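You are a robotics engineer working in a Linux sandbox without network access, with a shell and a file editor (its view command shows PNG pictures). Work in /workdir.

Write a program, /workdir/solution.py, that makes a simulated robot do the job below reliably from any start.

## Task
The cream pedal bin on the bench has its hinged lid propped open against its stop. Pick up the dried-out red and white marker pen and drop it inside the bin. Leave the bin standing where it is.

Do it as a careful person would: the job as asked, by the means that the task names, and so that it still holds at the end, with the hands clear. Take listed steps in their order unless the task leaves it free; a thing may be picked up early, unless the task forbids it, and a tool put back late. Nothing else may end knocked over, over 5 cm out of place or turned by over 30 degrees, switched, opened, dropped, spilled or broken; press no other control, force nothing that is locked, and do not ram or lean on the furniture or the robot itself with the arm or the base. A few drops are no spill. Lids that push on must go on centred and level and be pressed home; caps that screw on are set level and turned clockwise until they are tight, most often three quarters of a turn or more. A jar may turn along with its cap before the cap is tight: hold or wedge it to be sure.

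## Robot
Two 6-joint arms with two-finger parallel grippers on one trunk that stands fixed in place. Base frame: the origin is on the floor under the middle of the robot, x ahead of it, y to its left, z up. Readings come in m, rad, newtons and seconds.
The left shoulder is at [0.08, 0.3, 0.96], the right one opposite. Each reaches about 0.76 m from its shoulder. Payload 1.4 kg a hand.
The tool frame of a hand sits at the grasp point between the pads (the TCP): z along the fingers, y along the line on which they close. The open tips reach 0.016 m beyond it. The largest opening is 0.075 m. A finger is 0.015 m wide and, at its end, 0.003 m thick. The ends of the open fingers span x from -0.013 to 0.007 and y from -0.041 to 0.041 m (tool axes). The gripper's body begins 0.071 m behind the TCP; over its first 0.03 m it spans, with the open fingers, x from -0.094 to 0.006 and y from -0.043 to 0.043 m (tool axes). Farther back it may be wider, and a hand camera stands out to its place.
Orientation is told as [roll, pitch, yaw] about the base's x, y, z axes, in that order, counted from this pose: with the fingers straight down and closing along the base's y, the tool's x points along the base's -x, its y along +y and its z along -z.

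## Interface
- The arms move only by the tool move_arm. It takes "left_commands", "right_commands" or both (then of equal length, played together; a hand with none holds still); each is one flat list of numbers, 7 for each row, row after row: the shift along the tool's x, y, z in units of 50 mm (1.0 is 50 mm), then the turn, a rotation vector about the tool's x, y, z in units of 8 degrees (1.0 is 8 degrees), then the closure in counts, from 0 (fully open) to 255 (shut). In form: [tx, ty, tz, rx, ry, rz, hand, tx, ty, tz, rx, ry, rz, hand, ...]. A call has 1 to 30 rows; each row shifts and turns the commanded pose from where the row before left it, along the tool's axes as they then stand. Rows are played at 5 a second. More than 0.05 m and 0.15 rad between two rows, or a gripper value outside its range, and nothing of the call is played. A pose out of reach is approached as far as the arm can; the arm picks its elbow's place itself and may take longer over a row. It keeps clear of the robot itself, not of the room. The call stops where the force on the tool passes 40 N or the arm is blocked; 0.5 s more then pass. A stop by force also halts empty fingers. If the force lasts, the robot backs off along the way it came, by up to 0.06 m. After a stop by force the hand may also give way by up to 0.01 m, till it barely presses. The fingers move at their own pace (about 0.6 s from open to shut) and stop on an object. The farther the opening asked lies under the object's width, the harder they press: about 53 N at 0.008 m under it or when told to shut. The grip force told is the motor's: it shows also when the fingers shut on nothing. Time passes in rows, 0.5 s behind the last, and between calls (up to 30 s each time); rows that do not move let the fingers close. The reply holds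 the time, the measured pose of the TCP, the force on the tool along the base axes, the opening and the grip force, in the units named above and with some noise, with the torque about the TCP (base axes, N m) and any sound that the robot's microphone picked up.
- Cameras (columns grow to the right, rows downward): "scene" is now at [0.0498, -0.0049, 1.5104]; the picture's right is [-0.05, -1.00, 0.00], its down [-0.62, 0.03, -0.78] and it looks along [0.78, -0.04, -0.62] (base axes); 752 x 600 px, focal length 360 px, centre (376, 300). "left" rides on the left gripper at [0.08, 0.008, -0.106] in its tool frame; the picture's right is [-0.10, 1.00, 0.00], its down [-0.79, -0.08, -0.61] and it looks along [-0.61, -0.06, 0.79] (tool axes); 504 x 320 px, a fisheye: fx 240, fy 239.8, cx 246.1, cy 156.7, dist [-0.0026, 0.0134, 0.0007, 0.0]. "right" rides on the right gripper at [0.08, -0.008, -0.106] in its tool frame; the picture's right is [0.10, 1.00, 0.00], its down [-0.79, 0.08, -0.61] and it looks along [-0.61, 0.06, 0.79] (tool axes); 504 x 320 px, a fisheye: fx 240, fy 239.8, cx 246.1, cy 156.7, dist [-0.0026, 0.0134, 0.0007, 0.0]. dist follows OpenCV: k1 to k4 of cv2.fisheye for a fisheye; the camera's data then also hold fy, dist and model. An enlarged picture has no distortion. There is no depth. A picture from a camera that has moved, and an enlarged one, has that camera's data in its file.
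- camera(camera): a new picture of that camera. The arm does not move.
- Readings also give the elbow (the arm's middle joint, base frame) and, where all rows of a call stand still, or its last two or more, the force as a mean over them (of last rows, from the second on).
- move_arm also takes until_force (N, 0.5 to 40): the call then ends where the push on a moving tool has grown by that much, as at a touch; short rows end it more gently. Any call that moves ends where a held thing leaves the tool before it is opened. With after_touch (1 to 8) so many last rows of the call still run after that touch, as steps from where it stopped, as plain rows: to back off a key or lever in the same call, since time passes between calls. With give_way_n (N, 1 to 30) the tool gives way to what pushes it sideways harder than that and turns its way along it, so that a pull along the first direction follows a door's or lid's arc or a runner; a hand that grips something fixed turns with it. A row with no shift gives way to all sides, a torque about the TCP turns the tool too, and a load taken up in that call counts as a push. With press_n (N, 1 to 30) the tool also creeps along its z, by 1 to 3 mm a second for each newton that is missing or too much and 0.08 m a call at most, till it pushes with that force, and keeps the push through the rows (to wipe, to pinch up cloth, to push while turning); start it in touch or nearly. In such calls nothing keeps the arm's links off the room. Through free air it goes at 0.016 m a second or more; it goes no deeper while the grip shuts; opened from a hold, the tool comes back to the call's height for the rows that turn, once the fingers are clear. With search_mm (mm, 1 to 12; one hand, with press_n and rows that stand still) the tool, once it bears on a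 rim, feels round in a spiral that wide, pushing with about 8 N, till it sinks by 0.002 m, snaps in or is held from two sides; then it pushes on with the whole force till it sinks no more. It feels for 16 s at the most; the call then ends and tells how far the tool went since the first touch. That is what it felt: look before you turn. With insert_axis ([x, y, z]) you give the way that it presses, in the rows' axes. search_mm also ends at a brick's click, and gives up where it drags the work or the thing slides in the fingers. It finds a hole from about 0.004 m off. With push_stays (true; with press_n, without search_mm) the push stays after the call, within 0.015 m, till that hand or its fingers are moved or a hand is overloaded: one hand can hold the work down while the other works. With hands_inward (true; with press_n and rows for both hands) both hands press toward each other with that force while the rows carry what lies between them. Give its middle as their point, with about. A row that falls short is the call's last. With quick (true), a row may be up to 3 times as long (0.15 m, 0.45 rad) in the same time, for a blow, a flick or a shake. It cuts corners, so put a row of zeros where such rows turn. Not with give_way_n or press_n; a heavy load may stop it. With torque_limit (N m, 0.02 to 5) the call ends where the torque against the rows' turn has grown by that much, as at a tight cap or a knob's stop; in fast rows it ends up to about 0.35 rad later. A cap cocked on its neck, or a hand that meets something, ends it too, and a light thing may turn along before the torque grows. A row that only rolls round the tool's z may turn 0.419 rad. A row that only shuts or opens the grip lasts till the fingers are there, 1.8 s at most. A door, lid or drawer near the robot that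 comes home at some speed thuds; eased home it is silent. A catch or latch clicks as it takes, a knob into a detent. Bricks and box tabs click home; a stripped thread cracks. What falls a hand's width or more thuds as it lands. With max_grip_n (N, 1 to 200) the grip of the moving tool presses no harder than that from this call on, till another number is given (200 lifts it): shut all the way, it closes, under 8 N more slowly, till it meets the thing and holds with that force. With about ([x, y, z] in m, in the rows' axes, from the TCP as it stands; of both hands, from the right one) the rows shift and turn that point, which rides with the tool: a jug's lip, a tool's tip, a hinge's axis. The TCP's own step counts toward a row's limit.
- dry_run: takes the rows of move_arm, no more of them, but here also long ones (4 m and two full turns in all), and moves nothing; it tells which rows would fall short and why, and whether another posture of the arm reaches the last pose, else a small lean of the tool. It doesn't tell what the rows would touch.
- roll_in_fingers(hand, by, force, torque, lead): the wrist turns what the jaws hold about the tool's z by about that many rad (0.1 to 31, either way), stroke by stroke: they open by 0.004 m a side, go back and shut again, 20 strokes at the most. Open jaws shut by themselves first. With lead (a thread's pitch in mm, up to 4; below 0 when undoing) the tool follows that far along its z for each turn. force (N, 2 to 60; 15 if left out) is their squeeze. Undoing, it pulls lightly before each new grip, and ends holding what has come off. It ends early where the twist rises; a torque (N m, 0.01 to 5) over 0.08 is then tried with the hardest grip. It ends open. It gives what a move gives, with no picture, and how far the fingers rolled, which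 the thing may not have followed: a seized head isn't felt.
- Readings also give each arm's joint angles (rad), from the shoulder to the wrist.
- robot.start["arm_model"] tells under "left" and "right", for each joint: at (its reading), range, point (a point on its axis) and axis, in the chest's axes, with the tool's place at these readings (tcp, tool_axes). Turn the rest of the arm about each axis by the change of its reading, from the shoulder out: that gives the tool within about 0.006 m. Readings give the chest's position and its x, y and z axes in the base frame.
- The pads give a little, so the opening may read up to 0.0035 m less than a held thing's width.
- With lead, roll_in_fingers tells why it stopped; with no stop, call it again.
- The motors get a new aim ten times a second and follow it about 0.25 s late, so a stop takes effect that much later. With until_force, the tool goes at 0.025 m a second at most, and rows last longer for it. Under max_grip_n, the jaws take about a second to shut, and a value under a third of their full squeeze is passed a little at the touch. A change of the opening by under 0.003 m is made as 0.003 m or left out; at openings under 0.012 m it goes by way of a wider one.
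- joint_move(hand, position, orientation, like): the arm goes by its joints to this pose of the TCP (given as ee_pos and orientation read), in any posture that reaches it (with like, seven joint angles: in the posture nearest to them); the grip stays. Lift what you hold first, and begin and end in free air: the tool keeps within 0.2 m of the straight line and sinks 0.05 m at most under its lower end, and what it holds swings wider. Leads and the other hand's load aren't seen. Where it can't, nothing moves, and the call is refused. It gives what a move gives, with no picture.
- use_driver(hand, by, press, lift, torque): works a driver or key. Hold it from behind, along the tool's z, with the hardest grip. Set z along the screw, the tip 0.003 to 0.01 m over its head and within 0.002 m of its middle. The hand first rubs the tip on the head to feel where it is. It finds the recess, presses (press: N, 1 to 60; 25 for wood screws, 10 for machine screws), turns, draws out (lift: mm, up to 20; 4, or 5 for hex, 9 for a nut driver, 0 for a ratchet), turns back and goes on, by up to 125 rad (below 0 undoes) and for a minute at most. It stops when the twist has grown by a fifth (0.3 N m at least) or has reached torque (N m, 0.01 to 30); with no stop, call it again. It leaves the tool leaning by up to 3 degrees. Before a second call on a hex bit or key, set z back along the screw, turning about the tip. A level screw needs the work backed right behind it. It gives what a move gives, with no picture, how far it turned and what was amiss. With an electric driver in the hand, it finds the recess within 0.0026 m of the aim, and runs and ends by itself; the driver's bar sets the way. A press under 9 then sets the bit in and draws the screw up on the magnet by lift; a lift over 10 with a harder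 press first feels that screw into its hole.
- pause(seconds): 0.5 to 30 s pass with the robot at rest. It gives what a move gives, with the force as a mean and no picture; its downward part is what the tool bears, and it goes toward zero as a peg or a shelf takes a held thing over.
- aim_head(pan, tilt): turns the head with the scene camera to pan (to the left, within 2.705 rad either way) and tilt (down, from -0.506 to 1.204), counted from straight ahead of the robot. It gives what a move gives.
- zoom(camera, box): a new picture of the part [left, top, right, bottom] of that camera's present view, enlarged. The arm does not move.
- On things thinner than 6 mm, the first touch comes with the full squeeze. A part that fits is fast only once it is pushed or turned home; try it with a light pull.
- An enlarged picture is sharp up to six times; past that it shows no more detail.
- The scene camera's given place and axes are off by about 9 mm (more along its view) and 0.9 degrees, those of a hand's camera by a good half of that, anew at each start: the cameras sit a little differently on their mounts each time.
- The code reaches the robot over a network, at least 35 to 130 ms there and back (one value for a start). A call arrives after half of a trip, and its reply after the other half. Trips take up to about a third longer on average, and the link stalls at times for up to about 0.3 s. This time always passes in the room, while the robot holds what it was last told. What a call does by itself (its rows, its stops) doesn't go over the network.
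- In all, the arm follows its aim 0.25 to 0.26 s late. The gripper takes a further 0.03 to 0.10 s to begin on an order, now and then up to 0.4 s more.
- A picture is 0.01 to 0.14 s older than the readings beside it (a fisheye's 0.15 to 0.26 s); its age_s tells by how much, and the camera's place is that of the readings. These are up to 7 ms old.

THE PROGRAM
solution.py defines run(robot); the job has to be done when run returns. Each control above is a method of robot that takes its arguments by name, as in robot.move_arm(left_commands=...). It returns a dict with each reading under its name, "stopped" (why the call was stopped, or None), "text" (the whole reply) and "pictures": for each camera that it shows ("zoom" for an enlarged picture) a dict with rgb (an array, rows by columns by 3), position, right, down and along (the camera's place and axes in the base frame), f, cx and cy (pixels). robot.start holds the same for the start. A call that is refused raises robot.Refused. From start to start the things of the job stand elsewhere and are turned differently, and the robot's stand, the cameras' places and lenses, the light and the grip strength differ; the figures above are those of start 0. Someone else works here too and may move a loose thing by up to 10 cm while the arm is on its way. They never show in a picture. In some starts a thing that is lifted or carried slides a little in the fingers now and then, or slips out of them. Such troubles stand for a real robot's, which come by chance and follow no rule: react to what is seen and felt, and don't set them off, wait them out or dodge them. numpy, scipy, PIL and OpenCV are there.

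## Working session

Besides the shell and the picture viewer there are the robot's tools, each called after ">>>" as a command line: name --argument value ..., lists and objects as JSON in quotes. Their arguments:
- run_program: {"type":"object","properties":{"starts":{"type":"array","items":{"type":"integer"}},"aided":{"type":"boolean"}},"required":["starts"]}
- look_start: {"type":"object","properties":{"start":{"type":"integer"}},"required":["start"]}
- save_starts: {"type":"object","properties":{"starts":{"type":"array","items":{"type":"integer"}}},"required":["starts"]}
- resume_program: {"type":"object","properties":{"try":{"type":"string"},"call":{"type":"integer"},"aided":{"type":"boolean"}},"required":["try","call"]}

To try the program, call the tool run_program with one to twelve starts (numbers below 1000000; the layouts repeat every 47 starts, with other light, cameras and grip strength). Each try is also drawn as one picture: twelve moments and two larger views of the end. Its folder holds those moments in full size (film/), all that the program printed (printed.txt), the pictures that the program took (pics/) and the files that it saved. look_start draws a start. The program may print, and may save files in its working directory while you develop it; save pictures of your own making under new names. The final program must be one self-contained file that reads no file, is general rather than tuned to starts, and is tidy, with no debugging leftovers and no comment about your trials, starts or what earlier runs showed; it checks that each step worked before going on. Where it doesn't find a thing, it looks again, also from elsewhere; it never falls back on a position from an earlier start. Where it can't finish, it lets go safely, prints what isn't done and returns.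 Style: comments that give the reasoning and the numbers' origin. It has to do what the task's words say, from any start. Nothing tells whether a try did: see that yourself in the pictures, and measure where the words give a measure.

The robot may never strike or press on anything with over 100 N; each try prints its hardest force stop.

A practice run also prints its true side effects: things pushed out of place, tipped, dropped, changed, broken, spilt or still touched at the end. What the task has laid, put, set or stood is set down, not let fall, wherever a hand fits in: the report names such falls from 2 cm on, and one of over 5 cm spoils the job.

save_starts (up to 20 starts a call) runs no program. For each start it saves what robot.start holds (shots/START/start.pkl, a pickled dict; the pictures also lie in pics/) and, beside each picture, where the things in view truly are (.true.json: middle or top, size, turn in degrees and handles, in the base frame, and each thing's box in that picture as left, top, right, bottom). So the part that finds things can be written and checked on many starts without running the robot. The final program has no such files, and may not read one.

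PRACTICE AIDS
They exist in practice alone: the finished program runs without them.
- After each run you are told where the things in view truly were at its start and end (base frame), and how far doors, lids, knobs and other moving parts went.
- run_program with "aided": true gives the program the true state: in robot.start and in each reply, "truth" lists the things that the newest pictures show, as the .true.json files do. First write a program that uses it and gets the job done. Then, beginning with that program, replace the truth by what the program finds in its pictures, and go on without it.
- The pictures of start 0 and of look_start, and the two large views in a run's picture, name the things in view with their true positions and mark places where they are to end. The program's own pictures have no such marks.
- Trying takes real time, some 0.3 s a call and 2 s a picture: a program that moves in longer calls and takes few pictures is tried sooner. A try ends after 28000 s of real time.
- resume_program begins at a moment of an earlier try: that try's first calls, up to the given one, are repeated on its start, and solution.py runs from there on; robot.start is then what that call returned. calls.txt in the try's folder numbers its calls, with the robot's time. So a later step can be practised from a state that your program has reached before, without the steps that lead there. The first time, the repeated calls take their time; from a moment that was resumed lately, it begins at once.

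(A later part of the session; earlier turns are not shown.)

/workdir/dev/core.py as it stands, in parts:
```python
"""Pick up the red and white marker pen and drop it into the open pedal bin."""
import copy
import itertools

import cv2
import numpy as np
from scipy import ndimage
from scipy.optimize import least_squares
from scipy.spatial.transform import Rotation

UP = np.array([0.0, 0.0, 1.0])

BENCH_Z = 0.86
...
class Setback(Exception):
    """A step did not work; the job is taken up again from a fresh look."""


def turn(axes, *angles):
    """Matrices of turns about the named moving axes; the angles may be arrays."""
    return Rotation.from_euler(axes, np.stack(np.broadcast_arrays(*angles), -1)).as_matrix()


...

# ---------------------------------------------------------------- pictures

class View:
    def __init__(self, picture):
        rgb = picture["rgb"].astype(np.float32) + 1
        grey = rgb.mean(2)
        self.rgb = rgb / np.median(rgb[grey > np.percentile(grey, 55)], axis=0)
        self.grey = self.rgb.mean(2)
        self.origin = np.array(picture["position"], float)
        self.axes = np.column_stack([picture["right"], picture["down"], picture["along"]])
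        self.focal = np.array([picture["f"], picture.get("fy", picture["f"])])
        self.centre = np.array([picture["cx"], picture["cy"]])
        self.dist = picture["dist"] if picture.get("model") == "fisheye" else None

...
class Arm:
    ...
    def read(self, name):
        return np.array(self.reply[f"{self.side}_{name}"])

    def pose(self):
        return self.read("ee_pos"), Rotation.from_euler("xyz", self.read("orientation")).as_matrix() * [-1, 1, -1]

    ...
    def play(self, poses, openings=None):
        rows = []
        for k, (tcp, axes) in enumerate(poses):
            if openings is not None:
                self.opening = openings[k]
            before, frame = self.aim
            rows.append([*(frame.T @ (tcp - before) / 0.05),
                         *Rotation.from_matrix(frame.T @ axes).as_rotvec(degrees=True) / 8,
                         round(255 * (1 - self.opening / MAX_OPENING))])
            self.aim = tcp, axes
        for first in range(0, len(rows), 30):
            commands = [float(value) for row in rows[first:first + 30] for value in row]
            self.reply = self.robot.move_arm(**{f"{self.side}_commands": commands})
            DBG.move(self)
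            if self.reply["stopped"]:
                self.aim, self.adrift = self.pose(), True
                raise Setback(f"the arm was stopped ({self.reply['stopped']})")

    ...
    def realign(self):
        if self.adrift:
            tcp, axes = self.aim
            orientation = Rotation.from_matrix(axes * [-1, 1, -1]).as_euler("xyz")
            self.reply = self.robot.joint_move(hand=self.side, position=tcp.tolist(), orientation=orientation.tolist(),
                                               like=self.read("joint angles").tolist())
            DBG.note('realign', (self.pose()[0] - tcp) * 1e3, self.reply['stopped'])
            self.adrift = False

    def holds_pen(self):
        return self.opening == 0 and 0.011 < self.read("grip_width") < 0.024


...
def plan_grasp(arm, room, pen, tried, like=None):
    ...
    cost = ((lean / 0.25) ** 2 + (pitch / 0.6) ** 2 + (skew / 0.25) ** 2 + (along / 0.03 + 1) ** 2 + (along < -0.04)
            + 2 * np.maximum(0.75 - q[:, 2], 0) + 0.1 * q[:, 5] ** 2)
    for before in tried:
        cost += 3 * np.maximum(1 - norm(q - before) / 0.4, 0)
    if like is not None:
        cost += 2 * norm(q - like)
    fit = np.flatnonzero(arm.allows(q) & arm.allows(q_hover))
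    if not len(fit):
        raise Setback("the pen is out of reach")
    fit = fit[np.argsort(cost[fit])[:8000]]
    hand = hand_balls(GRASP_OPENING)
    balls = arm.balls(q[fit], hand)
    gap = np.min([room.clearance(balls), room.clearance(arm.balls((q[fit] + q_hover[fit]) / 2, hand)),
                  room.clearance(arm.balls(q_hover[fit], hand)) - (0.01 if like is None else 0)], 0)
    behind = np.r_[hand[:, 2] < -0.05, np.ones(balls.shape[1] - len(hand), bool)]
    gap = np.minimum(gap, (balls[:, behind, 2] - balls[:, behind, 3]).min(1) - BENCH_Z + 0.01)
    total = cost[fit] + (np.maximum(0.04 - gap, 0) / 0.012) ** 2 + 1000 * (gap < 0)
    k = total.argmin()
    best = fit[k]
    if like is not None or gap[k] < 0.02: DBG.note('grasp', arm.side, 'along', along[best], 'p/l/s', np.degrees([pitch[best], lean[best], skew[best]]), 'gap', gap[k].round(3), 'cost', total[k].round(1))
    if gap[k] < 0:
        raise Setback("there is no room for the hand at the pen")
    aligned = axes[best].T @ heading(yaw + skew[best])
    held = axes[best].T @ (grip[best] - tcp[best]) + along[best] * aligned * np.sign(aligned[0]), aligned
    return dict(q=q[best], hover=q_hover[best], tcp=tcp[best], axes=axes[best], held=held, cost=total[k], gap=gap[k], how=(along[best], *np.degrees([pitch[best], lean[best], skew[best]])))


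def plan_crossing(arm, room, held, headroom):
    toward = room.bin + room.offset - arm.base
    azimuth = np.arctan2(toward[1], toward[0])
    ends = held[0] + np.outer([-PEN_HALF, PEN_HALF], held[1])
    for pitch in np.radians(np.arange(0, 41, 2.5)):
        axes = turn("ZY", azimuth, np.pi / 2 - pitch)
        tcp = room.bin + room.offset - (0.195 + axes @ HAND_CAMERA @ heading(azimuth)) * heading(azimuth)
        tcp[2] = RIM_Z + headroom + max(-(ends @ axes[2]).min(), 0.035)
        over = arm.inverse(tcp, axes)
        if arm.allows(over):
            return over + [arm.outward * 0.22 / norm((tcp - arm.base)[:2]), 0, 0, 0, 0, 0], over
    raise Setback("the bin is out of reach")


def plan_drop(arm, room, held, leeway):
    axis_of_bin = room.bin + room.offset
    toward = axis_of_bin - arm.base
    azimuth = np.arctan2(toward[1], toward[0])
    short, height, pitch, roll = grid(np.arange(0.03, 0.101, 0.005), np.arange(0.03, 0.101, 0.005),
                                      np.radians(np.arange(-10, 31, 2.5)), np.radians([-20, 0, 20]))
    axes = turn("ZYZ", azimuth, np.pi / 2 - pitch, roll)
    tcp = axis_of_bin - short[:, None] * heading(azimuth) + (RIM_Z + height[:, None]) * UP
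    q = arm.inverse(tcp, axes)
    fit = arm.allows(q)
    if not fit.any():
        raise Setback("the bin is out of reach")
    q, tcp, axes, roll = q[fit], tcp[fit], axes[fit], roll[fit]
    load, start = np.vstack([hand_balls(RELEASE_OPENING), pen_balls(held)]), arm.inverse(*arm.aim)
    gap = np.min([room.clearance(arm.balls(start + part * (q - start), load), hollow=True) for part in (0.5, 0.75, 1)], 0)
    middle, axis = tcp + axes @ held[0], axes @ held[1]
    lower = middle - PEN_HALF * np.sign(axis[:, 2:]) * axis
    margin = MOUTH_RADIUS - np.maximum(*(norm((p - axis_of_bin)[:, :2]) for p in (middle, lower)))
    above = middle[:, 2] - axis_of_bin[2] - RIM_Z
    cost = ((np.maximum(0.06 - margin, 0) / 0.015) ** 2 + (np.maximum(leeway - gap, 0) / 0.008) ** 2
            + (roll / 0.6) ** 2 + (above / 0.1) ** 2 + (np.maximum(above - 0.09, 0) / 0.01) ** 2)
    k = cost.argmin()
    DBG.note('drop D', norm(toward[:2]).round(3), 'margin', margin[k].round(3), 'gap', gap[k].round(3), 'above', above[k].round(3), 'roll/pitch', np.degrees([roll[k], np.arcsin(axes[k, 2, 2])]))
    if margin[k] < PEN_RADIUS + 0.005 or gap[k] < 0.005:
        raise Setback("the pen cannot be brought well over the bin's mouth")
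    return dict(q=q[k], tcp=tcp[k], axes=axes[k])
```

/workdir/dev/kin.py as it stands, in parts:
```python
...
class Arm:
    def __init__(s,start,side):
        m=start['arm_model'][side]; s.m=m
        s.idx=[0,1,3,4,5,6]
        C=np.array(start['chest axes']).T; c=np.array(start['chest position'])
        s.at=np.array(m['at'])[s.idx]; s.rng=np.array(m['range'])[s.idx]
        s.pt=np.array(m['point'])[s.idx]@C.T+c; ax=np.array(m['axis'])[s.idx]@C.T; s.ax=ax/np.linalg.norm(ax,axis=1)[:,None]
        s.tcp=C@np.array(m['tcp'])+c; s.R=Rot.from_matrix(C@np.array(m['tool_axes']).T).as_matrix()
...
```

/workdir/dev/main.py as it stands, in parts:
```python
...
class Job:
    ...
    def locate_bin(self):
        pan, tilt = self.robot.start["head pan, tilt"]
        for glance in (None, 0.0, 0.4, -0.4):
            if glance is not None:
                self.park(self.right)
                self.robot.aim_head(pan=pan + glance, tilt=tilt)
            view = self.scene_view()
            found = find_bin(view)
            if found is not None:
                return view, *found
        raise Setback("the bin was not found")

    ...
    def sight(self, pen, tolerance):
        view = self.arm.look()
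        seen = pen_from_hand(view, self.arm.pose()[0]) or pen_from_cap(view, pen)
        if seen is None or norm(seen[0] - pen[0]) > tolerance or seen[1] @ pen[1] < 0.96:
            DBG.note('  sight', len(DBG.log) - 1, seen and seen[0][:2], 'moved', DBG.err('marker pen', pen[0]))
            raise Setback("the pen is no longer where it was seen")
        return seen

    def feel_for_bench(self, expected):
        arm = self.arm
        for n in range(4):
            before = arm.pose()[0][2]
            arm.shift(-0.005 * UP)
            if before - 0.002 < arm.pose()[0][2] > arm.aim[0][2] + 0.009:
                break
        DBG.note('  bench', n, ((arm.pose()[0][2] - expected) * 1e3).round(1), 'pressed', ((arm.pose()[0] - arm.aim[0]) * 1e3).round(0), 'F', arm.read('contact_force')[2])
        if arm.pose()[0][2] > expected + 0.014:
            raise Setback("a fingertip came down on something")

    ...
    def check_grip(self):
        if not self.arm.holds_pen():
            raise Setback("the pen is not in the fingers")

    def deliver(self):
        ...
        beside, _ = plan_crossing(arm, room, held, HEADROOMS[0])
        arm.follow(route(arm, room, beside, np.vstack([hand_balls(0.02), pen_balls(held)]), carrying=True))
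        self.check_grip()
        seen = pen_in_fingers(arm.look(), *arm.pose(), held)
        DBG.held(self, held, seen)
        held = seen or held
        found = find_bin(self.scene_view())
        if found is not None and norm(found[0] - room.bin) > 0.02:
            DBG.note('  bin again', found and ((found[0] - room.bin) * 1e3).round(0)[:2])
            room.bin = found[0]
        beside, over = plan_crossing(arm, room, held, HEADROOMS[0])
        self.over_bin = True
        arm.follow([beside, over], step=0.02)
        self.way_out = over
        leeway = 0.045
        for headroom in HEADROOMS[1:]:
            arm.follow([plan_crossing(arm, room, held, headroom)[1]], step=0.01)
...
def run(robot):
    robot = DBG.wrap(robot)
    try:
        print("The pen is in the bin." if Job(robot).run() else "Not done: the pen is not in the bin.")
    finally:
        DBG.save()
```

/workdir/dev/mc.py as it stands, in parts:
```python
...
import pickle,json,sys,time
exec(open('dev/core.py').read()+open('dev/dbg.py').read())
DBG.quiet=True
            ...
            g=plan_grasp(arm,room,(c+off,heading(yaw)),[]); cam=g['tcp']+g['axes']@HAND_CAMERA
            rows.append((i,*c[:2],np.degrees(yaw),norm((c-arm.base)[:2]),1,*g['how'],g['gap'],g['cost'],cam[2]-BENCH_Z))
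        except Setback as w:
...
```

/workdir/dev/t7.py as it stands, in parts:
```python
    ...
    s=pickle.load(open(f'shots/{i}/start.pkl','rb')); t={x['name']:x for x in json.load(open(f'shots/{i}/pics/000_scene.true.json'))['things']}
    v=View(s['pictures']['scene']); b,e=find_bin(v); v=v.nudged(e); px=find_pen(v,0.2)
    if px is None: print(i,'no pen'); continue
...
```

```bash
cd /workdir && cat > dev/src.py <<'E'
"""Pick up the red and white marker pen and drop it into the open pedal bin.

The scene camera finds the bin, the pen and whatever else stands on the bench. The arm on the pen's side hovers over
the pen and measures it anew with the hand camera, since the readings of these soft arms are some degrees off. It
feels for the bench and grips. The bin is tall and nearly at arm's length, so the hand comes over it level, with the
pen upright; from there it measures the rim and lets go low over the mouth. Whatever goes wrong raises Setback: the
arm withdraws, and the job is taken up again from a fresh look.

Lengths are in metres and angles in radians, in the base frame unless said otherwise. A pen is a pair of its middle
and its axis, a unit vector toward the cap; "held" is such a pair in the tool frame. Bodies that must keep clear of
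things are modelled as balls, rows of [x, y, z, radius].
"""
import copy
import itertools

import cv2
import numpy as np
from scipy import ndimage
from scipy.optimize import least_squares
from scipy.spatial.transform import Rotation

UP = np.array([0.0, 0.0, 1.0])

# Measured sizes of the bench, the pen and the bin. Where they stand is always taken from the pictures.
BENCH_Z = 0.86
PEN_HALF, PEN_RADIUS = 0.0675, 0.009
RED_LENGTHS = np.array([0.047, 0.009])  # the cap, and the plug at the other end of the white barrel
PEN_Z = BENCH_Z + PEN_RADIUS
RIM_Z, BIN_RADIUS, MOUTH_RADIUS = BENCH_Z + 0.35, 0.125, 0.114
# The bin has a black band round its rim and one round its foot; these are the heights where they meet the cream.
BAND_RADIUS, RIM_BAND_Z, FOOT_BAND_Z = 0.123, BENCH_Z + 0.343, BENCH_Z + 0.036

# From the robot's description: the largest opening, the fingertips beyond the TCP, the camera in the tool frame.
MAX_OPENING, TIP = 0.075, 0.016
HAND_CAMERA = np.array([0.08, 0, -0.106])
OPENING = 0.052  # leaves 17 mm on either side of the pen, and keeps the hand slim among other things
HOVER = 0.075  # back along the fingers from the grasp; from there the hand camera has the whole pen in view


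class Setback(Exception):
    """A step did not work; the job is taken up again from a fresh look."""


def turn(axes, *angles):
    """Matrices of turns about the named moving axes; the angles may be arrays."""
    return Rotation.from_euler(axes, np.stack(np.broadcast_arrays(*angles), -1)).as_matrix()


def heading(angle):
    """Level unit vectors at these angles from the base's x."""
    return np.stack([np.cos(angle), np.sin(angle), np.zeros_like(angle)], -1)


def bearing(v):
    return np.arctan2(v[..., 1], v[..., 0])


def norm(v):
    return np.linalg.norm(v, axis=-1)


def grid(*values):
    """All combinations of the values, as one flat array for each."""
    return [a.ravel() for a in np.meshgrid(*values, indexing="ij")]


def chain(a, b, radius, count):
    """A row of balls from a to b."""
    return np.c_[np.linspace(a, b, count), np.full(count, radius)]


# ---------------------------------------------------------------- pictures

class View:
    """A picture with its camera's geometry."""

    def __init__(self, picture):
        # The brighter half of every picture is mostly grey bench, wall and floor. Scaling that to 1 in each channel
        # takes out brightness and colour cast, so all levels below are relative to this grey.
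        rgb = picture["rgb"].astype(np.float32) + 1
        grey = rgb.mean(2)
        self.rgb = rgb / np.median(rgb[grey > np.percentile(grey, 55)], axis=0)
        self.grey = self.rgb.mean(2)
        self.origin = np.array(picture["position"], float)
        self.axes = np.column_stack([picture["right"], picture["down"], picture["along"]])
        self.focal = np.array([picture["f"], picture.get("fy", picture["f"])])
        self.centre = np.array([picture["cx"], picture["cy"]])
        self.dist = picture["dist"] if picture.get("model") == "fisheye" else None

    def _stretch(self, angle):
        return 1 + sum(k * angle ** (2 * i + 2) for i, k in enumerate(self.dist))

    def project(self, points):
        local = (points - self.origin) @ self.axes
        side = np.maximum(norm(local[..., :2]), 1e-9)
        if self.dist is None:
            scale = 1 / np.maximum(local[..., 2], 1e-3)
        else:
            angle = np.arctan2(side, local[..., 2])
            scale = angle * self._stretch(angle) / side
        return local[..., :2] * scale[..., None] * self.focal + self.centre

    def rays(self, pixels):
        xy = (np.asarray(pixels, float) - self.centre) / self.focal
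        side = np.maximum(norm(xy), 1e-9)[..., None]
        angle = np.arctan(side)
        if self.dist is not None:
            for _ in range(6):
                angle = side / self._stretch(angle)
        return np.concatenate([xy / side * np.sin(angle), np.cos(angle)], -1) @ self.axes.T

    def on_level(self, pixels, z):
        """Where the pixels' rays come down to the height z."""
        rays = self.rays(pixels)
        return self.origin + rays * ((z - self.origin[2]) / np.minimum(rays[..., 2:], -1e-3))

    def sample(self, image, points, outside=0.0):
        """The image's values where these points show."""
        pixels = self.project(points)
        return ndimage.map_coordinates(image, [pixels[..., 1], pixels[..., 0]], order=1, cval=outside)

    def nudged(self, error, pivot=None):
        """This view with its camera raised by error[0] and tilted about the base's x and y by error[1:]."""
        pivot = self.origin if pivot is None else pivot
        tilt = Rotation.from_rotvec([*error[1:], 0]).as_matrix()
        other = copy.copy(self)
        other.origin = pivot + tilt @ (self.origin - pivot) + error[0] * UP
        other.axes = tilt @ self.axes
        return other


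def reddish(rgb):
    """Red above about equal green and blue, which tells it from wood, cardboard and orange."""
    r, g, b = rgb.transpose(2, 0, 1)
    return np.abs(g - b) < 0.35 * (r - g)


def red_mask(view):
    """Clearly red pixels: by ratio in shadow, by difference where gloss or blur adds white."""
    r, g, _ = view.rgb.transpose(2, 0, 1)
    return reddish(view.rgb) & ((r > 1.6 * g) | (r - g > 0.28)) & (r > 0.25)


def red_ends(view, ends):
    """For a pen with cap and plug at these two points: its axis, how far from its middle the two red patches seem to
    lie, and their areas in pixels. An end that faces the camera shows its disc; one that faces away is partly hidden.
    """
    axis = (ends[0] - ends[1]) / norm(ends[0] - ends[1])
    sights = ends - view.origin
    away = (sights @ axis) / norm(sights) * [1, -1]
    sideways = np.sqrt(1 - away ** 2)
    areas = PEN_RADIUS * (2 * RED_LENGTHS * sideways + np.pi * PEN_RADIUS * np.maximum(-away, 0))
    reaches = PEN_HALF - RED_LENGTHS / 2 + np.pi / 4 * PEN_RADIUS * np.maximum(away, 0) / sideways
    return axis, reaches, areas * (view.focal[0] / norm(sights)) ** 2


def find_pen(view, slack, bare):
    """The pixels of cap and plug, or None: two red patches of the right sizes, as far apart as the pen is long (give
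    or take the share slack), with white between them, and with at least the share bare of one side bare bench.
    """
    red = np.float32(red_mask(view))
    white = view.rgb.min(2)
    _, _, stats, middles = cv2.connectedComponentsWithStats(np.uint8(red))
    patches = [k for k in range(1, len(stats)) if stats[k, cv2.CC_STAT_AREA] >= 3]
    places = view.on_level(middles, PEN_Z)
    best, best_cost = None, 1.0
    for pair in map(list, itertools.permutations(patches, 2)):
        cap, plug = ends = places[pair]
        if not PEN_HALF < norm(cap - plug) < 2.7 * PEN_HALF:
            continue
        axis, reaches, areas = red_ends(view, ends)
        stretch = abs(norm(cap - plug) / reaches.sum() - 1)
        # The plug is only a few pixels from afar, so its area may be off by a larger factor than the cap's.
        odd = np.abs(np.log(stats[pair, cv2.CC_STAT_AREA] / areas)) / np.log([2.5, 6])
        if stretch > slack or odd.max() > 1:
            continue
        line = np.linspace(plug, cap, 21)
        sides = line + np.outer([-0.028, 0.028], np.cross(UP, axis))[:, None]  # beyond the pen and its shadow
        ground = view.sample(white, sides)
        barrel = np.mean(view.sample(white, line[4:13]) > max(0.7 * np.percentile(ground, 60), 0.3))
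        cost = stretch + 0.4 * odd.sum() + (1 - barrel) + 3 * np.mean(view.sample(red, sides))
        if barrel > 0.55 and np.mean(ground > 0.75, axis=1).max() >= bare and cost < best_cost:
            best, best_cost = middles[pair], cost
    DBG.cost = best_cost
    return best


def pen_pose(view, pixels):
    ends = view.on_level(pixels, PEN_Z)
    axis, reaches, _ = red_ends(view, ends)
    return ends.mean(0) - axis * (reaches[0] - reaches[1]) / 2, axis


def pen_from_scene(view):
    """The pen, or None. Packages have red and white print too, but no bare bench beside it."""
    pixels = find_pen(view, slack=0.2, bare=0.75)
    return None if pixels is None else pen_pose(view, pixels)


def pen_from_hand(view, tcp):
    """The pen as it lies relative to the hand, or None. Fingers and their shadow may cover the bench beside it."""
    pixels = find_pen(view, slack=0.35, bare=0)
    if pixels is None:
        return None

    # The pen's known length shows how the hand is off its reading. Each term is scaled by its likely size: the
    # hand is some millimetres off in height, and tilted about the TCP by some degrees.
    def misfit(error):
        corrected = view.nudged(error, tcp)
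        ends = corrected.on_level(pixels, PEN_Z)
        too_long = norm(ends[0] - ends[1]) - red_ends(corrected, ends)[1].sum()
        return np.r_[too_long / 0.002, error[0] / 0.006, error[1:] / 0.05]

    return pen_pose(view.nudged(least_squares(misfit, np.zeros(3), x_scale=0.01).x, tcp), pixels)


def pen_from_cap(view, expected):
    """The pen from its cap alone, or None, for when the barrel or a finger hides the plug. The largest circle in the
    cap's outline is its nearest part, and the circle's size gives the distance. The axis stays as expected.
    """
    middle, axis = expected
    reach = np.clip((view.origin - middle) @ axis, PEN_HALF - RED_LENGTHS[0] + PEN_RADIUS, PEN_HALF - PEN_RADIUS)
    radii = ndimage.distance_transform_edt(ndimage.binary_fill_holes(red_mask(view)))
    rows, columns = np.nonzero((radii > 5) & (radii == ndimage.maximum_filter(radii, 21)))
    if not len(rows):
        return None
    distances = PEN_RADIUS * view.focal[0] / radii[rows, columns]
    middles = view.origin + view.rays(np.c_[columns, rows]) * distances[:, None] - reach * axis
    DBG.note('  by cap')
    return np.r_[middles[norm(middles - middle).argmin(), :2], PEN_Z], axis


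def pen_in_fingers(view, tcp, axes, held):
    """How the pen is held now, as it may slide along itself. Its end on the camera's side is red whichever end it is,
    so the outline is followed as far as it stays red. If too little of it shows, held is kept.
    """
    middle, axis = held
    down = axis * np.sign(axis[0])
    face = np.cross(down, [0, 1, 0])
    red = cv2.morphologyEx(np.float32(red_mask(view)), cv2.MORPH_OPEN, np.ones((3, 3)))
    slides = np.arange(-0.03, 0.06, 0.001)
    edge = middle + (PEN_HALF + slides[:, None]) * down + 0.8 * PEN_RADIUS * face
    across = np.outer([-0.004, 0, 0.004], [0, 1, 0])[:, None]
    covered = view.sample(red, tcp + (edge + across) @ axes.T).max(0) > 0.5
    return held if covered.sum() < 5 else (middle + slides[covered].max() * down, axis)


def rim_from_hand(view, expected):
    """Where the bin's axis is relative to the hand, with the rim's height over RIM_Z as its z, or None.

    The camera hangs under the level hand, just below the rim, and sees it as the widest dark band. The band's ends
    are tangents to a circle of known radius, so the angle between them gives the distance.
    """
    bearings = bearing(expected - view.origin) + np.radians(np.arange(-65, 65, 0.25))
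    slopes = np.arange(-0.15, 0.6, 0.005)
    rays = heading(bearings)[:, None] + slopes[:, None] * UP
    grey = view.sample(view.grey, view.origin + rays, outside=np.nan)
    grey[rays @ view.axes[:, 2] < np.cos(np.radians(60)) * norm(rays)] = np.nan  # the fisheye's black corners
    regions, count = ndimage.label(ndimage.binary_opening(grey < 0.5 * np.nanmedian(grey), np.ones((5, 5))))
    if not count:
        return None
    band = regions == 1 + np.argmax([box[0].stop - box[0].start for box in ndimage.find_objects(regions)])
    columns = np.flatnonzero(band.any(1))
    if len(columns) < 100 or columns[0] < 8 or columns[-1] >= len(bearings) - 8:
        return None
    ends = []
    for column, outward in ((columns[0], -1), (columns[-1], 1)):
        row = round(np.flatnonzero(band[column]).mean())
        if np.isnan(grey[column + 6 * outward, max(row - 6, 0):row + 7]).any():
            return None  # the picture ends there, not the band
        ends.append((bearings[column], slopes[row]))
    (right, slope_right), (left, slope_left) = ends
    half = (left - right) / 2
    middle = view.origin + BIN_RADIUS / np.sin(half) * heading((left + right) / 2)
    middle[2] += BIN_RADIUS / np.tan(half) * (slope_left + slope_right) / 2 - (RIM_BAND_Z + RIM_Z) / 2
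    return middle


def find_mouth(view):
    """The bin's axis roughly, or None: seen from above at the rim's height, a dark disc with a light wall before it."""
    step = 0.005
    xs, ys = np.arange(0.2, 1.1, step), np.arange(-0.8, 0.8, step)
    top = view.sample(view.grey, np.stack(np.broadcast_arrays(xs[:, None], ys, RIM_Z), -1), outside=0.5)
    k = np.arange(-44, 45) * step
    radius = np.hypot(k[:, None], k)
    mouth = radius < MOUTH_RADIUS - 0.006
    wall = (np.hypot(k[:, None] + 0.055, k) < 0.11) & (radius > BIN_RADIUS + 0.025)
    score = (cv2.filter2D(np.float32(top < 0.35), -1, mouth / mouth.sum())
             * cv2.filter2D(np.float32(top > 0.65), -1, wall / wall.sum()))
    i, j = np.unravel_index(score.argmax(), score.shape)
    return np.array([xs[i], ys[j], 0]) if score[i, j] > 0.78 else None


def band_edge(view, middle, z, way, span):
    """Pixels where the bin's cream front turns black, sought up (way 1) or down (-1) within span of the height z."""
    around = bearing(view.origin - middle) + np.radians(np.linspace(-72, 72, 49))
    heights = z + way * np.arange(-span, span, 0.001)
    points = middle + BAND_RADIUS * heading(around)[:, None] + heights[:, None] * UP
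    edge = []
    for levels, pixels in zip(view.sample(view.grey, points), view.project(points)):
        cream = np.median(levels[:8])
        halfway = 0.62 * cream  # the bands show at about a quarter of the cream's level
        k = np.argmax(levels < halfway)
        if k > 0 and cream > 0.5 and levels.min() < 0.5 * cream:
            part = (levels[k - 1] - halfway) / (levels[k - 1] - levels[k])
            edge.append(pixels[k - 1] + part * (pixels[k] - pixels[k - 1]))
    return np.reshape(edge, (-1, 2))


def find_bin(view):
    """The bin's axis and the camera's error (for View.nudged), or None. The two bands are circles of known size, one
    over the other, so they also tell part of how the camera sits on its mount (some 9 mm and 0.9 degrees in all).
    """
    middle = find_mouth(view)
    if middle is None:
        return None

    def misfit(x):
        off = [norm(view.nudged(x[2:]).on_level(edge, z)[:, :2] - x[:2]) - BAND_RADIUS for edge, z in edges]
        return np.r_[np.concatenate(off) / 0.002, x[2] / 0.007, x[3:] / 0.009]

    x = np.r_[middle[:2], np.zeros(3)]
    for span in (0.045, 0.02):
        edges = [(band_edge(view.nudged(x[2:]), np.r_[x[:2], 0], z, way, span), z)
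                 for z, way in ((RIM_BAND_Z, 1), (FOOT_BAND_Z, -1))]
        x = least_squares(misfit, x, loss="cauchy", x_scale=0.01).x
    if np.sum(np.abs(misfit(x)[:-3]) < 1) < 45:  # about half of the 98 points sought must fit
        return None
    return np.r_[x[:2], 0], x[2:]


# ---------------------------------------------------------------- obstacles

class Room:
    """What the arm has to keep clear of: the bin with its lid and pedal, and the other things on the bench.

    There is no depth, so a cell counts as filled where it and all cells under it show as something other than bench.
    That errs on the safe side, behind things.
    """

    CELL = 0.01
    CORNER = np.array([0.2, -0.8, BENCH_Z + 0.005])
    SHAPE = (85, 160, 40)

    def __init__(self, view, bin_middle, pen):
        self.bin = bin_middle
        self.offset = np.zeros(3)  # where the hand camera sees things, less where the scene camera does

        # A strip beside the bin gives the bench's colour, and its front edge where the dark underside begins.
        # The top's front face shows as 0.025 more of bench.
        back = np.arange(0, 0.4, 0.005)
        beside = bin_middle + np.stack(np.broadcast_arrays(-back[:, None], np.arange(0.15, 0.45, 0.01), BENCH_Z), -1)
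        strip = np.stack([view.sample(view.rgb[..., c], beside) for c in range(3)], -1)
        bench = np.median(strip[:12], axis=(0, 1))
        self.edge = bin_middle[0] - back[np.argmax(np.median(strip.mean(2), axis=1) < 0.6 * bench.mean())] + 0.025

        # Things are coloured, darker than a shadow, or have edges. The pen itself is no obstacle.
        colour = cv2.GaussianBlur(view.rgb / np.float32(bench), (0, 0), 1.0)
        high, low = colour.max(2), colour.min(2)
        contrast = cv2.morphologyEx(colour.mean(2), cv2.MORPH_GRADIENT, np.ones((3, 3)))
        thing = np.uint8((low < 0.72 * high) | (high < 0.45) | (contrast > 0.15))
        if pen is not None:
            ends = view.project(pen[0] + np.outer([-PEN_HALF, PEN_HALF], pen[1])).round().astype(int)
            width = int(0.032 * view.focal[0] / norm(pen[0] - view.origin)) + 4
            own = cv2.line(np.zeros_like(thing), tuple(ends[0]), tuple(ends[1]), 1, width) > 0
            thing[own & (reddish(colour) | (low > 0.72 * high))] = 0
        # Small bench-coloured islands are white labels on things.
        thing = cv2.morphologyEx(thing, cv2.MORPH_CLOSE, np.ones((7, 7)))
        _, regions, stats, _ = cv2.connectedComponentsWithStats(1 - thing, connectivity=4)
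        thing |= stats[regions, cv2.CC_STAT_AREA] < (0.15 * view.focal[0]) ** 2

        # Apart from the bin, whose shape is known, nothing in reach is taller than the 0.24 of a cracker box.
        cells = self.CORNER + self.CELL * np.moveaxis(np.indices(self.SHAPE), 0, -1)
        solid = np.logical_and.accumulate(view.sample(np.float32(thing), cells) > 0.3, axis=2)
        solid &= (cells[..., 0] > self.edge + 0.015) & (cells[..., 2] < BENCH_Z + 0.24)
        solid &= norm(cells[..., :2] - bin_middle[:2]) > BIN_RADIUS + 0.015
        self.distance = (ndimage.distance_transform_edt(~solid) - 0.5) * self.CELL

    def shifted(self, offset):
        other = copy.copy(self)
        other.offset = offset
        return other

    def clearance(self, balls, hollow=False):
        """The smallest gap between each set of balls and anything; if hollow, they may dip into the bin's mouth."""
        points, radii = balls[..., :3] - self.offset, balls[..., 3]
        index = np.moveaxis((points - self.CORNER) / self.CELL, -1, 0)
        things = ndimage.map_coordinates(self.distance, index, order=1, mode="nearest")
        x, y, z = np.moveaxis(points - self.bin, -1, 0)
        out, over = np.hypot(x, y) - BIN_RADIUS, z - RIM_Z
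        if hollow:
            out = np.maximum(out, MOUTH_RADIUS - np.hypot(x, y))
        body = np.hypot(np.maximum(out, 0), np.maximum(over, 0)) + np.minimum(np.maximum(out, over), 0)
        # The lid stands up behind the mouth and the pedal juts out in front; their boxes allow for a turned bin.
        lid = norm(np.maximum(np.stack([0.1 - x, np.abs(y) - 0.16, -over], -1), 0))
        pedal = norm(np.maximum(np.stack([np.abs(x + 0.15) - 0.03, np.abs(y) - 0.07, z - BENCH_Z - 0.045], -1), 0))
        return (np.min([things, body, lid, pedal], 0) - radii).min(-1)


# ---------------------------------------------------------------- the arm

def hand_balls(opening):
    """The hand in the tool frame, from the robot's description and its looks: on either side a finger's two edges
    and the slide and housing behind it; then the motor, the camera's bracket and the camera.
    """
    half = opening / 2
    side = np.vstack([
        chain((0.004, half + 0.001, 0.013), (0.002, half + 0.018, -0.062), 0.004, 6),
        chain((-0.010, half + 0.001, 0.013), (-0.082, half + 0.018, -0.062), 0.004, 7),
        chain((-0.002, half + 0.014, -0.066), (-0.08, half + 0.014, -0.066), 0.01, 5),
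        chain((-0.003, 0.034, -0.082), (-0.085, 0.034, -0.082), 0.012, 5)])
    return np.vstack([side, side * [1, -1, 1, 1],
                      [[-0.085, 0, -0.09, 0.018]],
                      chain((-0.044, 0, -0.105), (-0.044, 0, -0.18), 0.033, 4),
                      chain((0.0, 0, -0.137), (0.06, 0, -0.124), 0.009, 4),
                      [[0.089, 0, -0.118, 0.021]]])


def loaded_balls(held, opening=2 * PEN_RADIUS):
    """The hand with the pen in it."""
    middle, axis = held
    reach = (PEN_HALF - 0.006) * axis
    return np.vstack([hand_balls(opening), chain(middle - reach, middle + reach, PEN_RADIUS + 0.001, 7)])


class Arm:
    """One arm. Its ways are planned as postures q = [azimuth, shoulder, elbow, wrist pitch, yaw, roll], so that every
    row is in reach. Rows count from the commanded pose, which the readings trail, so that pose is kept in aim.
    """

    # Link lengths and joint ranges of robot.start["arm_model"]; the ranges are cut short of their stops and of the
    # straight elbow.
    SHOULDER, UPPER, FORE, WRIST = 0.02, 0.264, np.array([-0.06, 0, 0.245]), 0.074
    TO_TCP = np.array([0.044, 0, 0.1663])
    LOW = np.array([-1.6, -0.6, 0.38, -1.48, -1.45, -2.0])
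    HIGH = np.array([1.6, 2.0, 2.9, 1.48, 1.45, 2.0])

    def __init__(self, robot, side):
        self.robot, self.side = robot, side
        self.outward = 1 if side == "left" else -1
        self.base = np.array([0.06, 0.3 * self.outward, 0.96])
        self.opening = MAX_OPENING
        self.reply = robot.start
        self.aim = self.pose()
        self.adrift = False

    def forward(self, q):
        """The TCP, the tool's axes, and balls for the forearm and the wrist."""
        azimuth, shoulder, elbow, pitch, yaw, roll = np.moveaxis(q, -1, 0)
        at_elbow = self.base + self.SHOULDER * heading(azimuth) + self.UPPER * turn("ZY", azimuth, shoulder)[..., 2]
        at_wrist = at_elbow + turn("ZY", azimuth, shoulder + elbow) @ self.FORE
        link = turn("ZY", azimuth, shoulder + elbow + pitch)
        at_hand = at_wrist + self.WRIST * link[..., 2]
        axes = link @ turn("XZ", yaw, roll)
        links = [(at_wrist + (at_elbow - at_wrist) * part, 0.045) for part in (0, 0.25, 0.5, 0.75)]
        links += [(at_hand - out * link[..., 0], 0.04) for out in (0.04, 0.07)]
        links += [(at_wrist - 0.05 * link[..., 0], 0.04)]
        balls = np.stack([np.concatenate([p, np.full_like(p[..., :1], r)], -1) for p, r in links], -2)
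        return at_hand + axes @ self.TO_TCP, axes, balls

    def inverse(self, tcp, axes):
        """The posture with the elbow up. A pose that is too far gives a straight elbow, which allows() rejects."""
        hand = tcp - axes @ self.TO_TCP - self.base
        azimuth = bearing(hand)
        lean, yaw, roll = Rotation.from_matrix(turn("ZY", -azimuth, 0) @ axes).as_euler("YXZ").T
        lean = (lean + np.pi / 2) % (2 * np.pi) - np.pi / 2
        out = norm(hand[..., :2]) - self.SHOULDER - self.WRIST * np.sin(lean)
        up = hand[..., 2] - self.WRIST * np.cos(lean)
        fore = norm(self.FORE)
        cosine = (out ** 2 + up ** 2 - self.UPPER ** 2 - fore ** 2) / (2 * self.UPPER * fore)
        bend = np.arccos(np.clip(cosine, -1, 1))
        shoulder = np.arctan2(out, up) - np.arctan2(fore * np.sin(bend), self.UPPER + fore * np.cos(bend))
        elbow = bend - np.arctan2(self.FORE[0], self.FORE[2])
        return np.stack([azimuth, shoulder, elbow, lean - shoulder - elbow, yaw, roll], -1)

    def allows(self, q):
        return np.all((q > self.LOW) & (q < self.HIGH), -1)

    def balls(self, q, in_tool):
        """The balls of the links, and those given in the tool frame, at these postures."""
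        tcp, axes, links = self.forward(q)
        points = tcp[..., None, :] + in_tool[:, :3] @ np.swapaxes(axes, -1, -2)
        radii = np.broadcast_to(in_tool[:, 3:], points.shape[:-1] + (1,))
        return np.concatenate([np.concatenate([points, radii], -1), links], -2)

    def read(self, name):
        return np.array(self.reply[f"{self.side}_{name}"])

    def pose(self):
        """The TCP and the tool's axes as read; the orientation counts from axes along -x, y and -z."""
        return self.read("ee_pos"), Rotation.from_euler("xyz", self.read("orientation")).as_matrix() * [-1, 1, -1]

    def holds_pen(self):
        """The pads give, so the pen's 16 to 20 mm may read up to 3.5 mm less."""
        return self.opening == 0 and 0.011 < self.read("grip_width") < 0.024

    def look(self):
        return View(self.robot.camera(camera=self.side)["pictures"][self.side])

    def play(self, poses, openings=None):
        """Go through the poses, one row each, in move_arm's units. A stop, by force or by a lost load, is a Setback."""
        rows = []
        for k, (tcp, axes) in enumerate(poses):
            if openings is not None:
                self.opening = openings[k]
            before, frame = self.aim
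            rows.append([*(frame.T @ (tcp - before) / 0.05),
                         *Rotation.from_matrix(frame.T @ axes).as_rotvec(degrees=True) / 8,
                         round(255 * (1 - self.opening / MAX_OPENING))])
            self.aim = tcp, axes
        for first in range(0, len(rows), 30):
            commands = [float(value) for row in rows[first:first + 30] for value in row]
            self.reply = self.robot.move_arm(**{f"{self.side}_commands": commands})
            DBG.move(self)
            if self.reply["stopped"]:
                self.aim, self.adrift = self.pose(), True
                raise Setback(f"the arm was stopped ({self.reply['stopped']})")

    def follow(self, waypoints, step=0.03):
        """Go straight in joint space through the postures, by at most step and 0.13 rad a row. Two still rows at
        the end outlast the arm's lag and the age of a hand camera's picture.
        """
        poses, here = [], self.inverse(*self.aim)
        for there in waypoints:
            tcp, axes, _ = self.forward(np.linspace(here, there, 21))
            turns = Rotation.from_matrix(np.swapaxes(axes[:-1], 1, 2) @ axes[1:]).magnitude()
            count = int(np.ceil(20 * max(norm(np.diff(tcp, axis=0)).max() / step, turns.max() / 0.13, 0.01)))
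            poses += zip(*self.forward(np.linspace(here, there, count + 1)[1:])[:2])
            here = there
        self.play(poses + [poses[-1]] * 2)

    def shift(self, by, step=0.02):
        tcp, axes = self.aim
        count = max(1, int(np.ceil(norm(by) / step)))
        self.play([(tcp + by * min(k / count, 1), axes) for k in range(1, count + 3)])

    def let_go(self):
        """Open and wait: six rows cover the fingers' delay and way, and the pen's fall."""
        self.opening = OPENING
        self.play([self.aim] * 6)

    def realign(self):
        """After a stop the commanded pose is known only roughly. In free air, joint_move sets it outright."""
        if self.adrift:
            tcp, axes = self.aim
            orientation = Rotation.from_matrix(axes * [-1, 1, -1]).as_euler("xyz")
            DBG.note('  before realign', (self.pose()[0] - tcp) * 1e3)
            self.reply = self.robot.joint_move(hand=self.side, position=tcp.tolist(), orientation=orientation.tolist(),
                                               like=self.read("joint angles").tolist())
            DBG.note('  realign', (self.pose()[0] - tcp) * 1e3, self.reply['stopped'])
            self.adrift = False


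# ---------------------------------------------------------------- planning

def route(arm, room, goal, in_tool, carrying=False):
    """Postures that lead to the goal by one point between, found by an ever narrower random search. The way is short
    but tries to keep 0.045 clear of everything, which covers the errors of both the scene camera and the arm.
    """
    start = arm.inverse(*arm.aim)
    spread = np.array([0.2, 0.25, 0.35, 0.35, 0.2, 0.5])
    random = np.random.default_rng(0)
    parts = np.linspace(0, 1, 13)[1:, None, None]
    via = (start + goal) / 2
    for scale in (1, 0.5, 0.25):
        noise = (goal - start) * random.uniform(-0.5, 0.5, (150, 6)) + spread * random.normal(size=(150, 6))
        vias = np.clip(np.vstack([via, via + scale * noise]), arm.LOW, arm.HIGH)
        paths = np.concatenate([start + (vias - start) * parts, vias + (goal - vias) * parts]).reshape(-1, 6)
        balls = arm.balls(paths, in_tool)
        gap = np.minimum(room.clearance(balls), (balls[..., 2] - balls[..., 3]).min(-1) - BENCH_Z).reshape(24, -1)
        tcp = arm.forward(paths)[0].reshape(24, -1, 3)
        cost = (0.05 * (norm(vias - start) + norm(goal - vias)) + 0.5 * norm(np.diff(tcp, axis=0)).sum(0)
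                + 400 * np.sum(np.maximum(0.045 - gap, 0) ** 2, 0))
        if carrying:  # well over the bench, a pen that slips can be picked up again
            cost += 10 * np.mean(np.maximum(room.edge + 0.12 - tcp[..., 0], 0), 0)
        best = cost.argmin()
        via = vias[best]
    if gap[:, best].min() < 0.02: DBG.note('  route', 'gap', gap[:, best].min(), 'ends', gap[0, best], gap[-1, best])
    if gap[:, best].min() < min(0.005, gap[0, best], gap[-1, best]):
        raise Setback("there is no free way for the arm")
    return [via, goal]


def plan_grasp(arm, room, pen, tried, like=None):
    """The best grasp across the pen that is in reach and clear of things, unlike the postures tried and, when a
    grasp is only being corrected, like that one.

    Candidates differ in which end the camera is at (flip), the place on the pen (along), the hand's tilt in the pen's
    upright plane (pitch) and out of it (lean), and how far the jaws must turn the pen as they shut (skew). The best
    is upright and square, 0.03 from the middle toward the camera: that end later hangs down, and a short one lets the
    hand cross the rim low.
    """
    middle, axis = pen
    yaw = bearing(axis)
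    flip, along, pitch, lean, skew = grid([0, np.pi], [-0.045, -0.03, -0.015, 0], np.radians(np.arange(-50, 41, 5)),
                                          np.radians(np.arange(-36, 37, 3)), np.radians(np.arange(-40, 41, 10)))
    axes = turn("ZXY", yaw + flip + skew, lean, np.pi - pitch)
    grip = middle + along[:, None] * heading(yaw + flip)
    # The fingers reach past the pen's axis until a tip's lowest corner (3 mm thick, 10 mm off centre) is on the bench.
    depth = (PEN_RADIUS - (PEN_RADIUS + 0.003) * np.abs(axes[:, 2, 1]) - 0.01 * np.abs(axes[:, 2, 0])) / -axes[:, 2, 2]
    tcp = grip + (depth - TIP)[:, None] * axes[..., 2]
    q, q_hover = arm.inverse(tcp, axes), arm.inverse(tcp - HOVER * axes[..., 2], axes)

    # Each departure is scaled by how much of it is still harmless; a nearly straight elbow or a large roll costs too.
    cost = ((lean / 0.25) ** 2 + (pitch / 0.6) ** 2 + (skew / 0.25) ** 2 + (along / 0.03 + 1) ** 2 + (along < -0.04)
            + 2 * np.maximum(0.75 - q[:, 2], 0) + 0.1 * q[:, 5] ** 2)
    cost = DBG.bias(cost, along, pitch, lean, skew)
    for before in tried:
        cost += 3 * np.maximum(1 - norm(q - before) / 0.4, 0)
    if like is not None:
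        cost += 2 * norm(q - like)
    fit = np.flatnonzero(arm.allows(q) & arm.allows(q_hover))
    if not len(fit):
        raise Setback("the pen is out of reach")
    fit = fit[np.argsort(cost[fit])[:8000]]

    # A gap of 0.04 is ample. The hover needs 0.01 more while only the scene camera has seen the place. The bench is
    # known better than the things, so behind the fingers the hand may come 0.01 nearer to it.
    hand = hand_balls(OPENING)
    balls = arm.balls(q[fit], hand)
    behind = np.r_[hand[:, 2] < -0.05, np.ones(balls.shape[1] - len(hand), bool)]
    gap = np.min([room.clearance(balls), room.clearance(arm.balls((q[fit] + q_hover[fit]) / 2, hand)),
                  room.clearance(arm.balls(q_hover[fit], hand)) - (0.01 if like is None else 0),
                  (balls[:, behind, 2] - balls[:, behind, 3]).min(1) - BENCH_Z + 0.01], 0)
    if gap.max() < 0:
        raise Setback("there is no room for the hand at the pen")
    k = np.where(gap < 0, np.inf, cost[fit] + (np.maximum(0.04 - gap, 0) / 0.012) ** 2).argmin()
    best = fit[k]
    DBG.grasp(arm, like, along[best], np.degrees([pitch[best], lean[best], skew[best]]), gap[k])
    aligned = axes[best].T @ heading(yaw + skew[best])
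    held = axes[best].T @ (grip[best] - tcp[best]) + along[best] * aligned * np.sign(aligned[0]), aligned
    return dict(q=q[best], hover=q_hover[best], tcp=tcp[best], axes=axes[best], held=held)


def plan_crossing(arm, room, held, headroom):
    """Two postures with the hand as level as the reach allows and the pen's lower end headroom above the rim: beside
    the bin, and swung over its near side, where the camera is 0.195 from the axis and so sees the whole rim.
    """
    middle = room.bin + room.offset
    azimuth = bearing(middle - arm.base)
    ends = held[0] + np.outer([-PEN_HALF, PEN_HALF], held[1])
    for pitch in np.radians(np.arange(0, 41, 2.5)):
        axes = turn("ZY", azimuth, np.pi / 2 - pitch)
        tcp = middle - (0.195 + axes @ HAND_CAMERA @ heading(azimuth)) * heading(azimuth)
        tcp[2] = RIM_Z + headroom + max(-(ends @ axes[2]).min(), 0.035)
        over = arm.inverse(tcp, axes)
        if arm.allows(over):
            swing = arm.outward * (BIN_RADIUS + 0.095) / norm((tcp - arm.base)[:2])
            return over + [swing, 0, 0, 0, 0, 0], over
    raise Setback("the bin is out of reach")


def plan_drop(arm, room, held, leeway):
    """The posture to let go in: the pen 0.06 inside the mouth's edge and as low as can be, with the hand about leeway
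    clear of the rim. The hand stays near level about its own axis, or the pen would lie on a finger as they open.
    """
    middle = room.bin + room.offset
    azimuth = bearing(middle - arm.base)
    short, height, pitch, roll = grid(np.arange(0.03, 0.101, 0.005), np.arange(0.03, 0.101, 0.005),
                                      np.radians(np.arange(-10, 31, 2.5)), np.radians([-20, 0, 20]))
    axes = turn("ZYZ", azimuth, np.pi / 2 - pitch, roll)
    tcp = middle - short[:, None] * heading(azimuth) + (RIM_Z + height[:, None]) * UP
    q = arm.inverse(tcp, axes)
    fit = arm.allows(q)
    if not fit.any():
        raise Setback("the bin is out of reach")
    q, tcp, axes, roll = q[fit], tcp[fit], axes[fit], roll[fit]

    load, start = loaded_balls(held, OPENING), arm.inverse(*arm.aim)
    way = [start + part * (q - start) for part in (0.5, 0.75, 1)]
    gap = np.min([room.clearance(arm.balls(postures, load), hollow=True) for postures in way], 0)
    centre, axis = tcp + axes @ held[0], axes @ held[1]
    lower_end = centre - PEN_HALF * np.sign(axis[:, 2:]) * axis
    margin = MOUTH_RADIUS - np.maximum(norm((centre - middle)[:, :2]), norm((lower_end - middle)[:, :2]))
    above = centre[:, 2] - middle[2] - RIM_Z
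    cost = ((np.maximum(0.06 - margin, 0) / 0.015) ** 2 + (np.maximum(leeway - gap, 0) / 0.008) ** 2
            + (roll / 0.6) ** 2 + (above / 0.1) ** 2 + (np.maximum(above - 0.09, 0) / 0.01) ** 2)
    k = cost.argmin()
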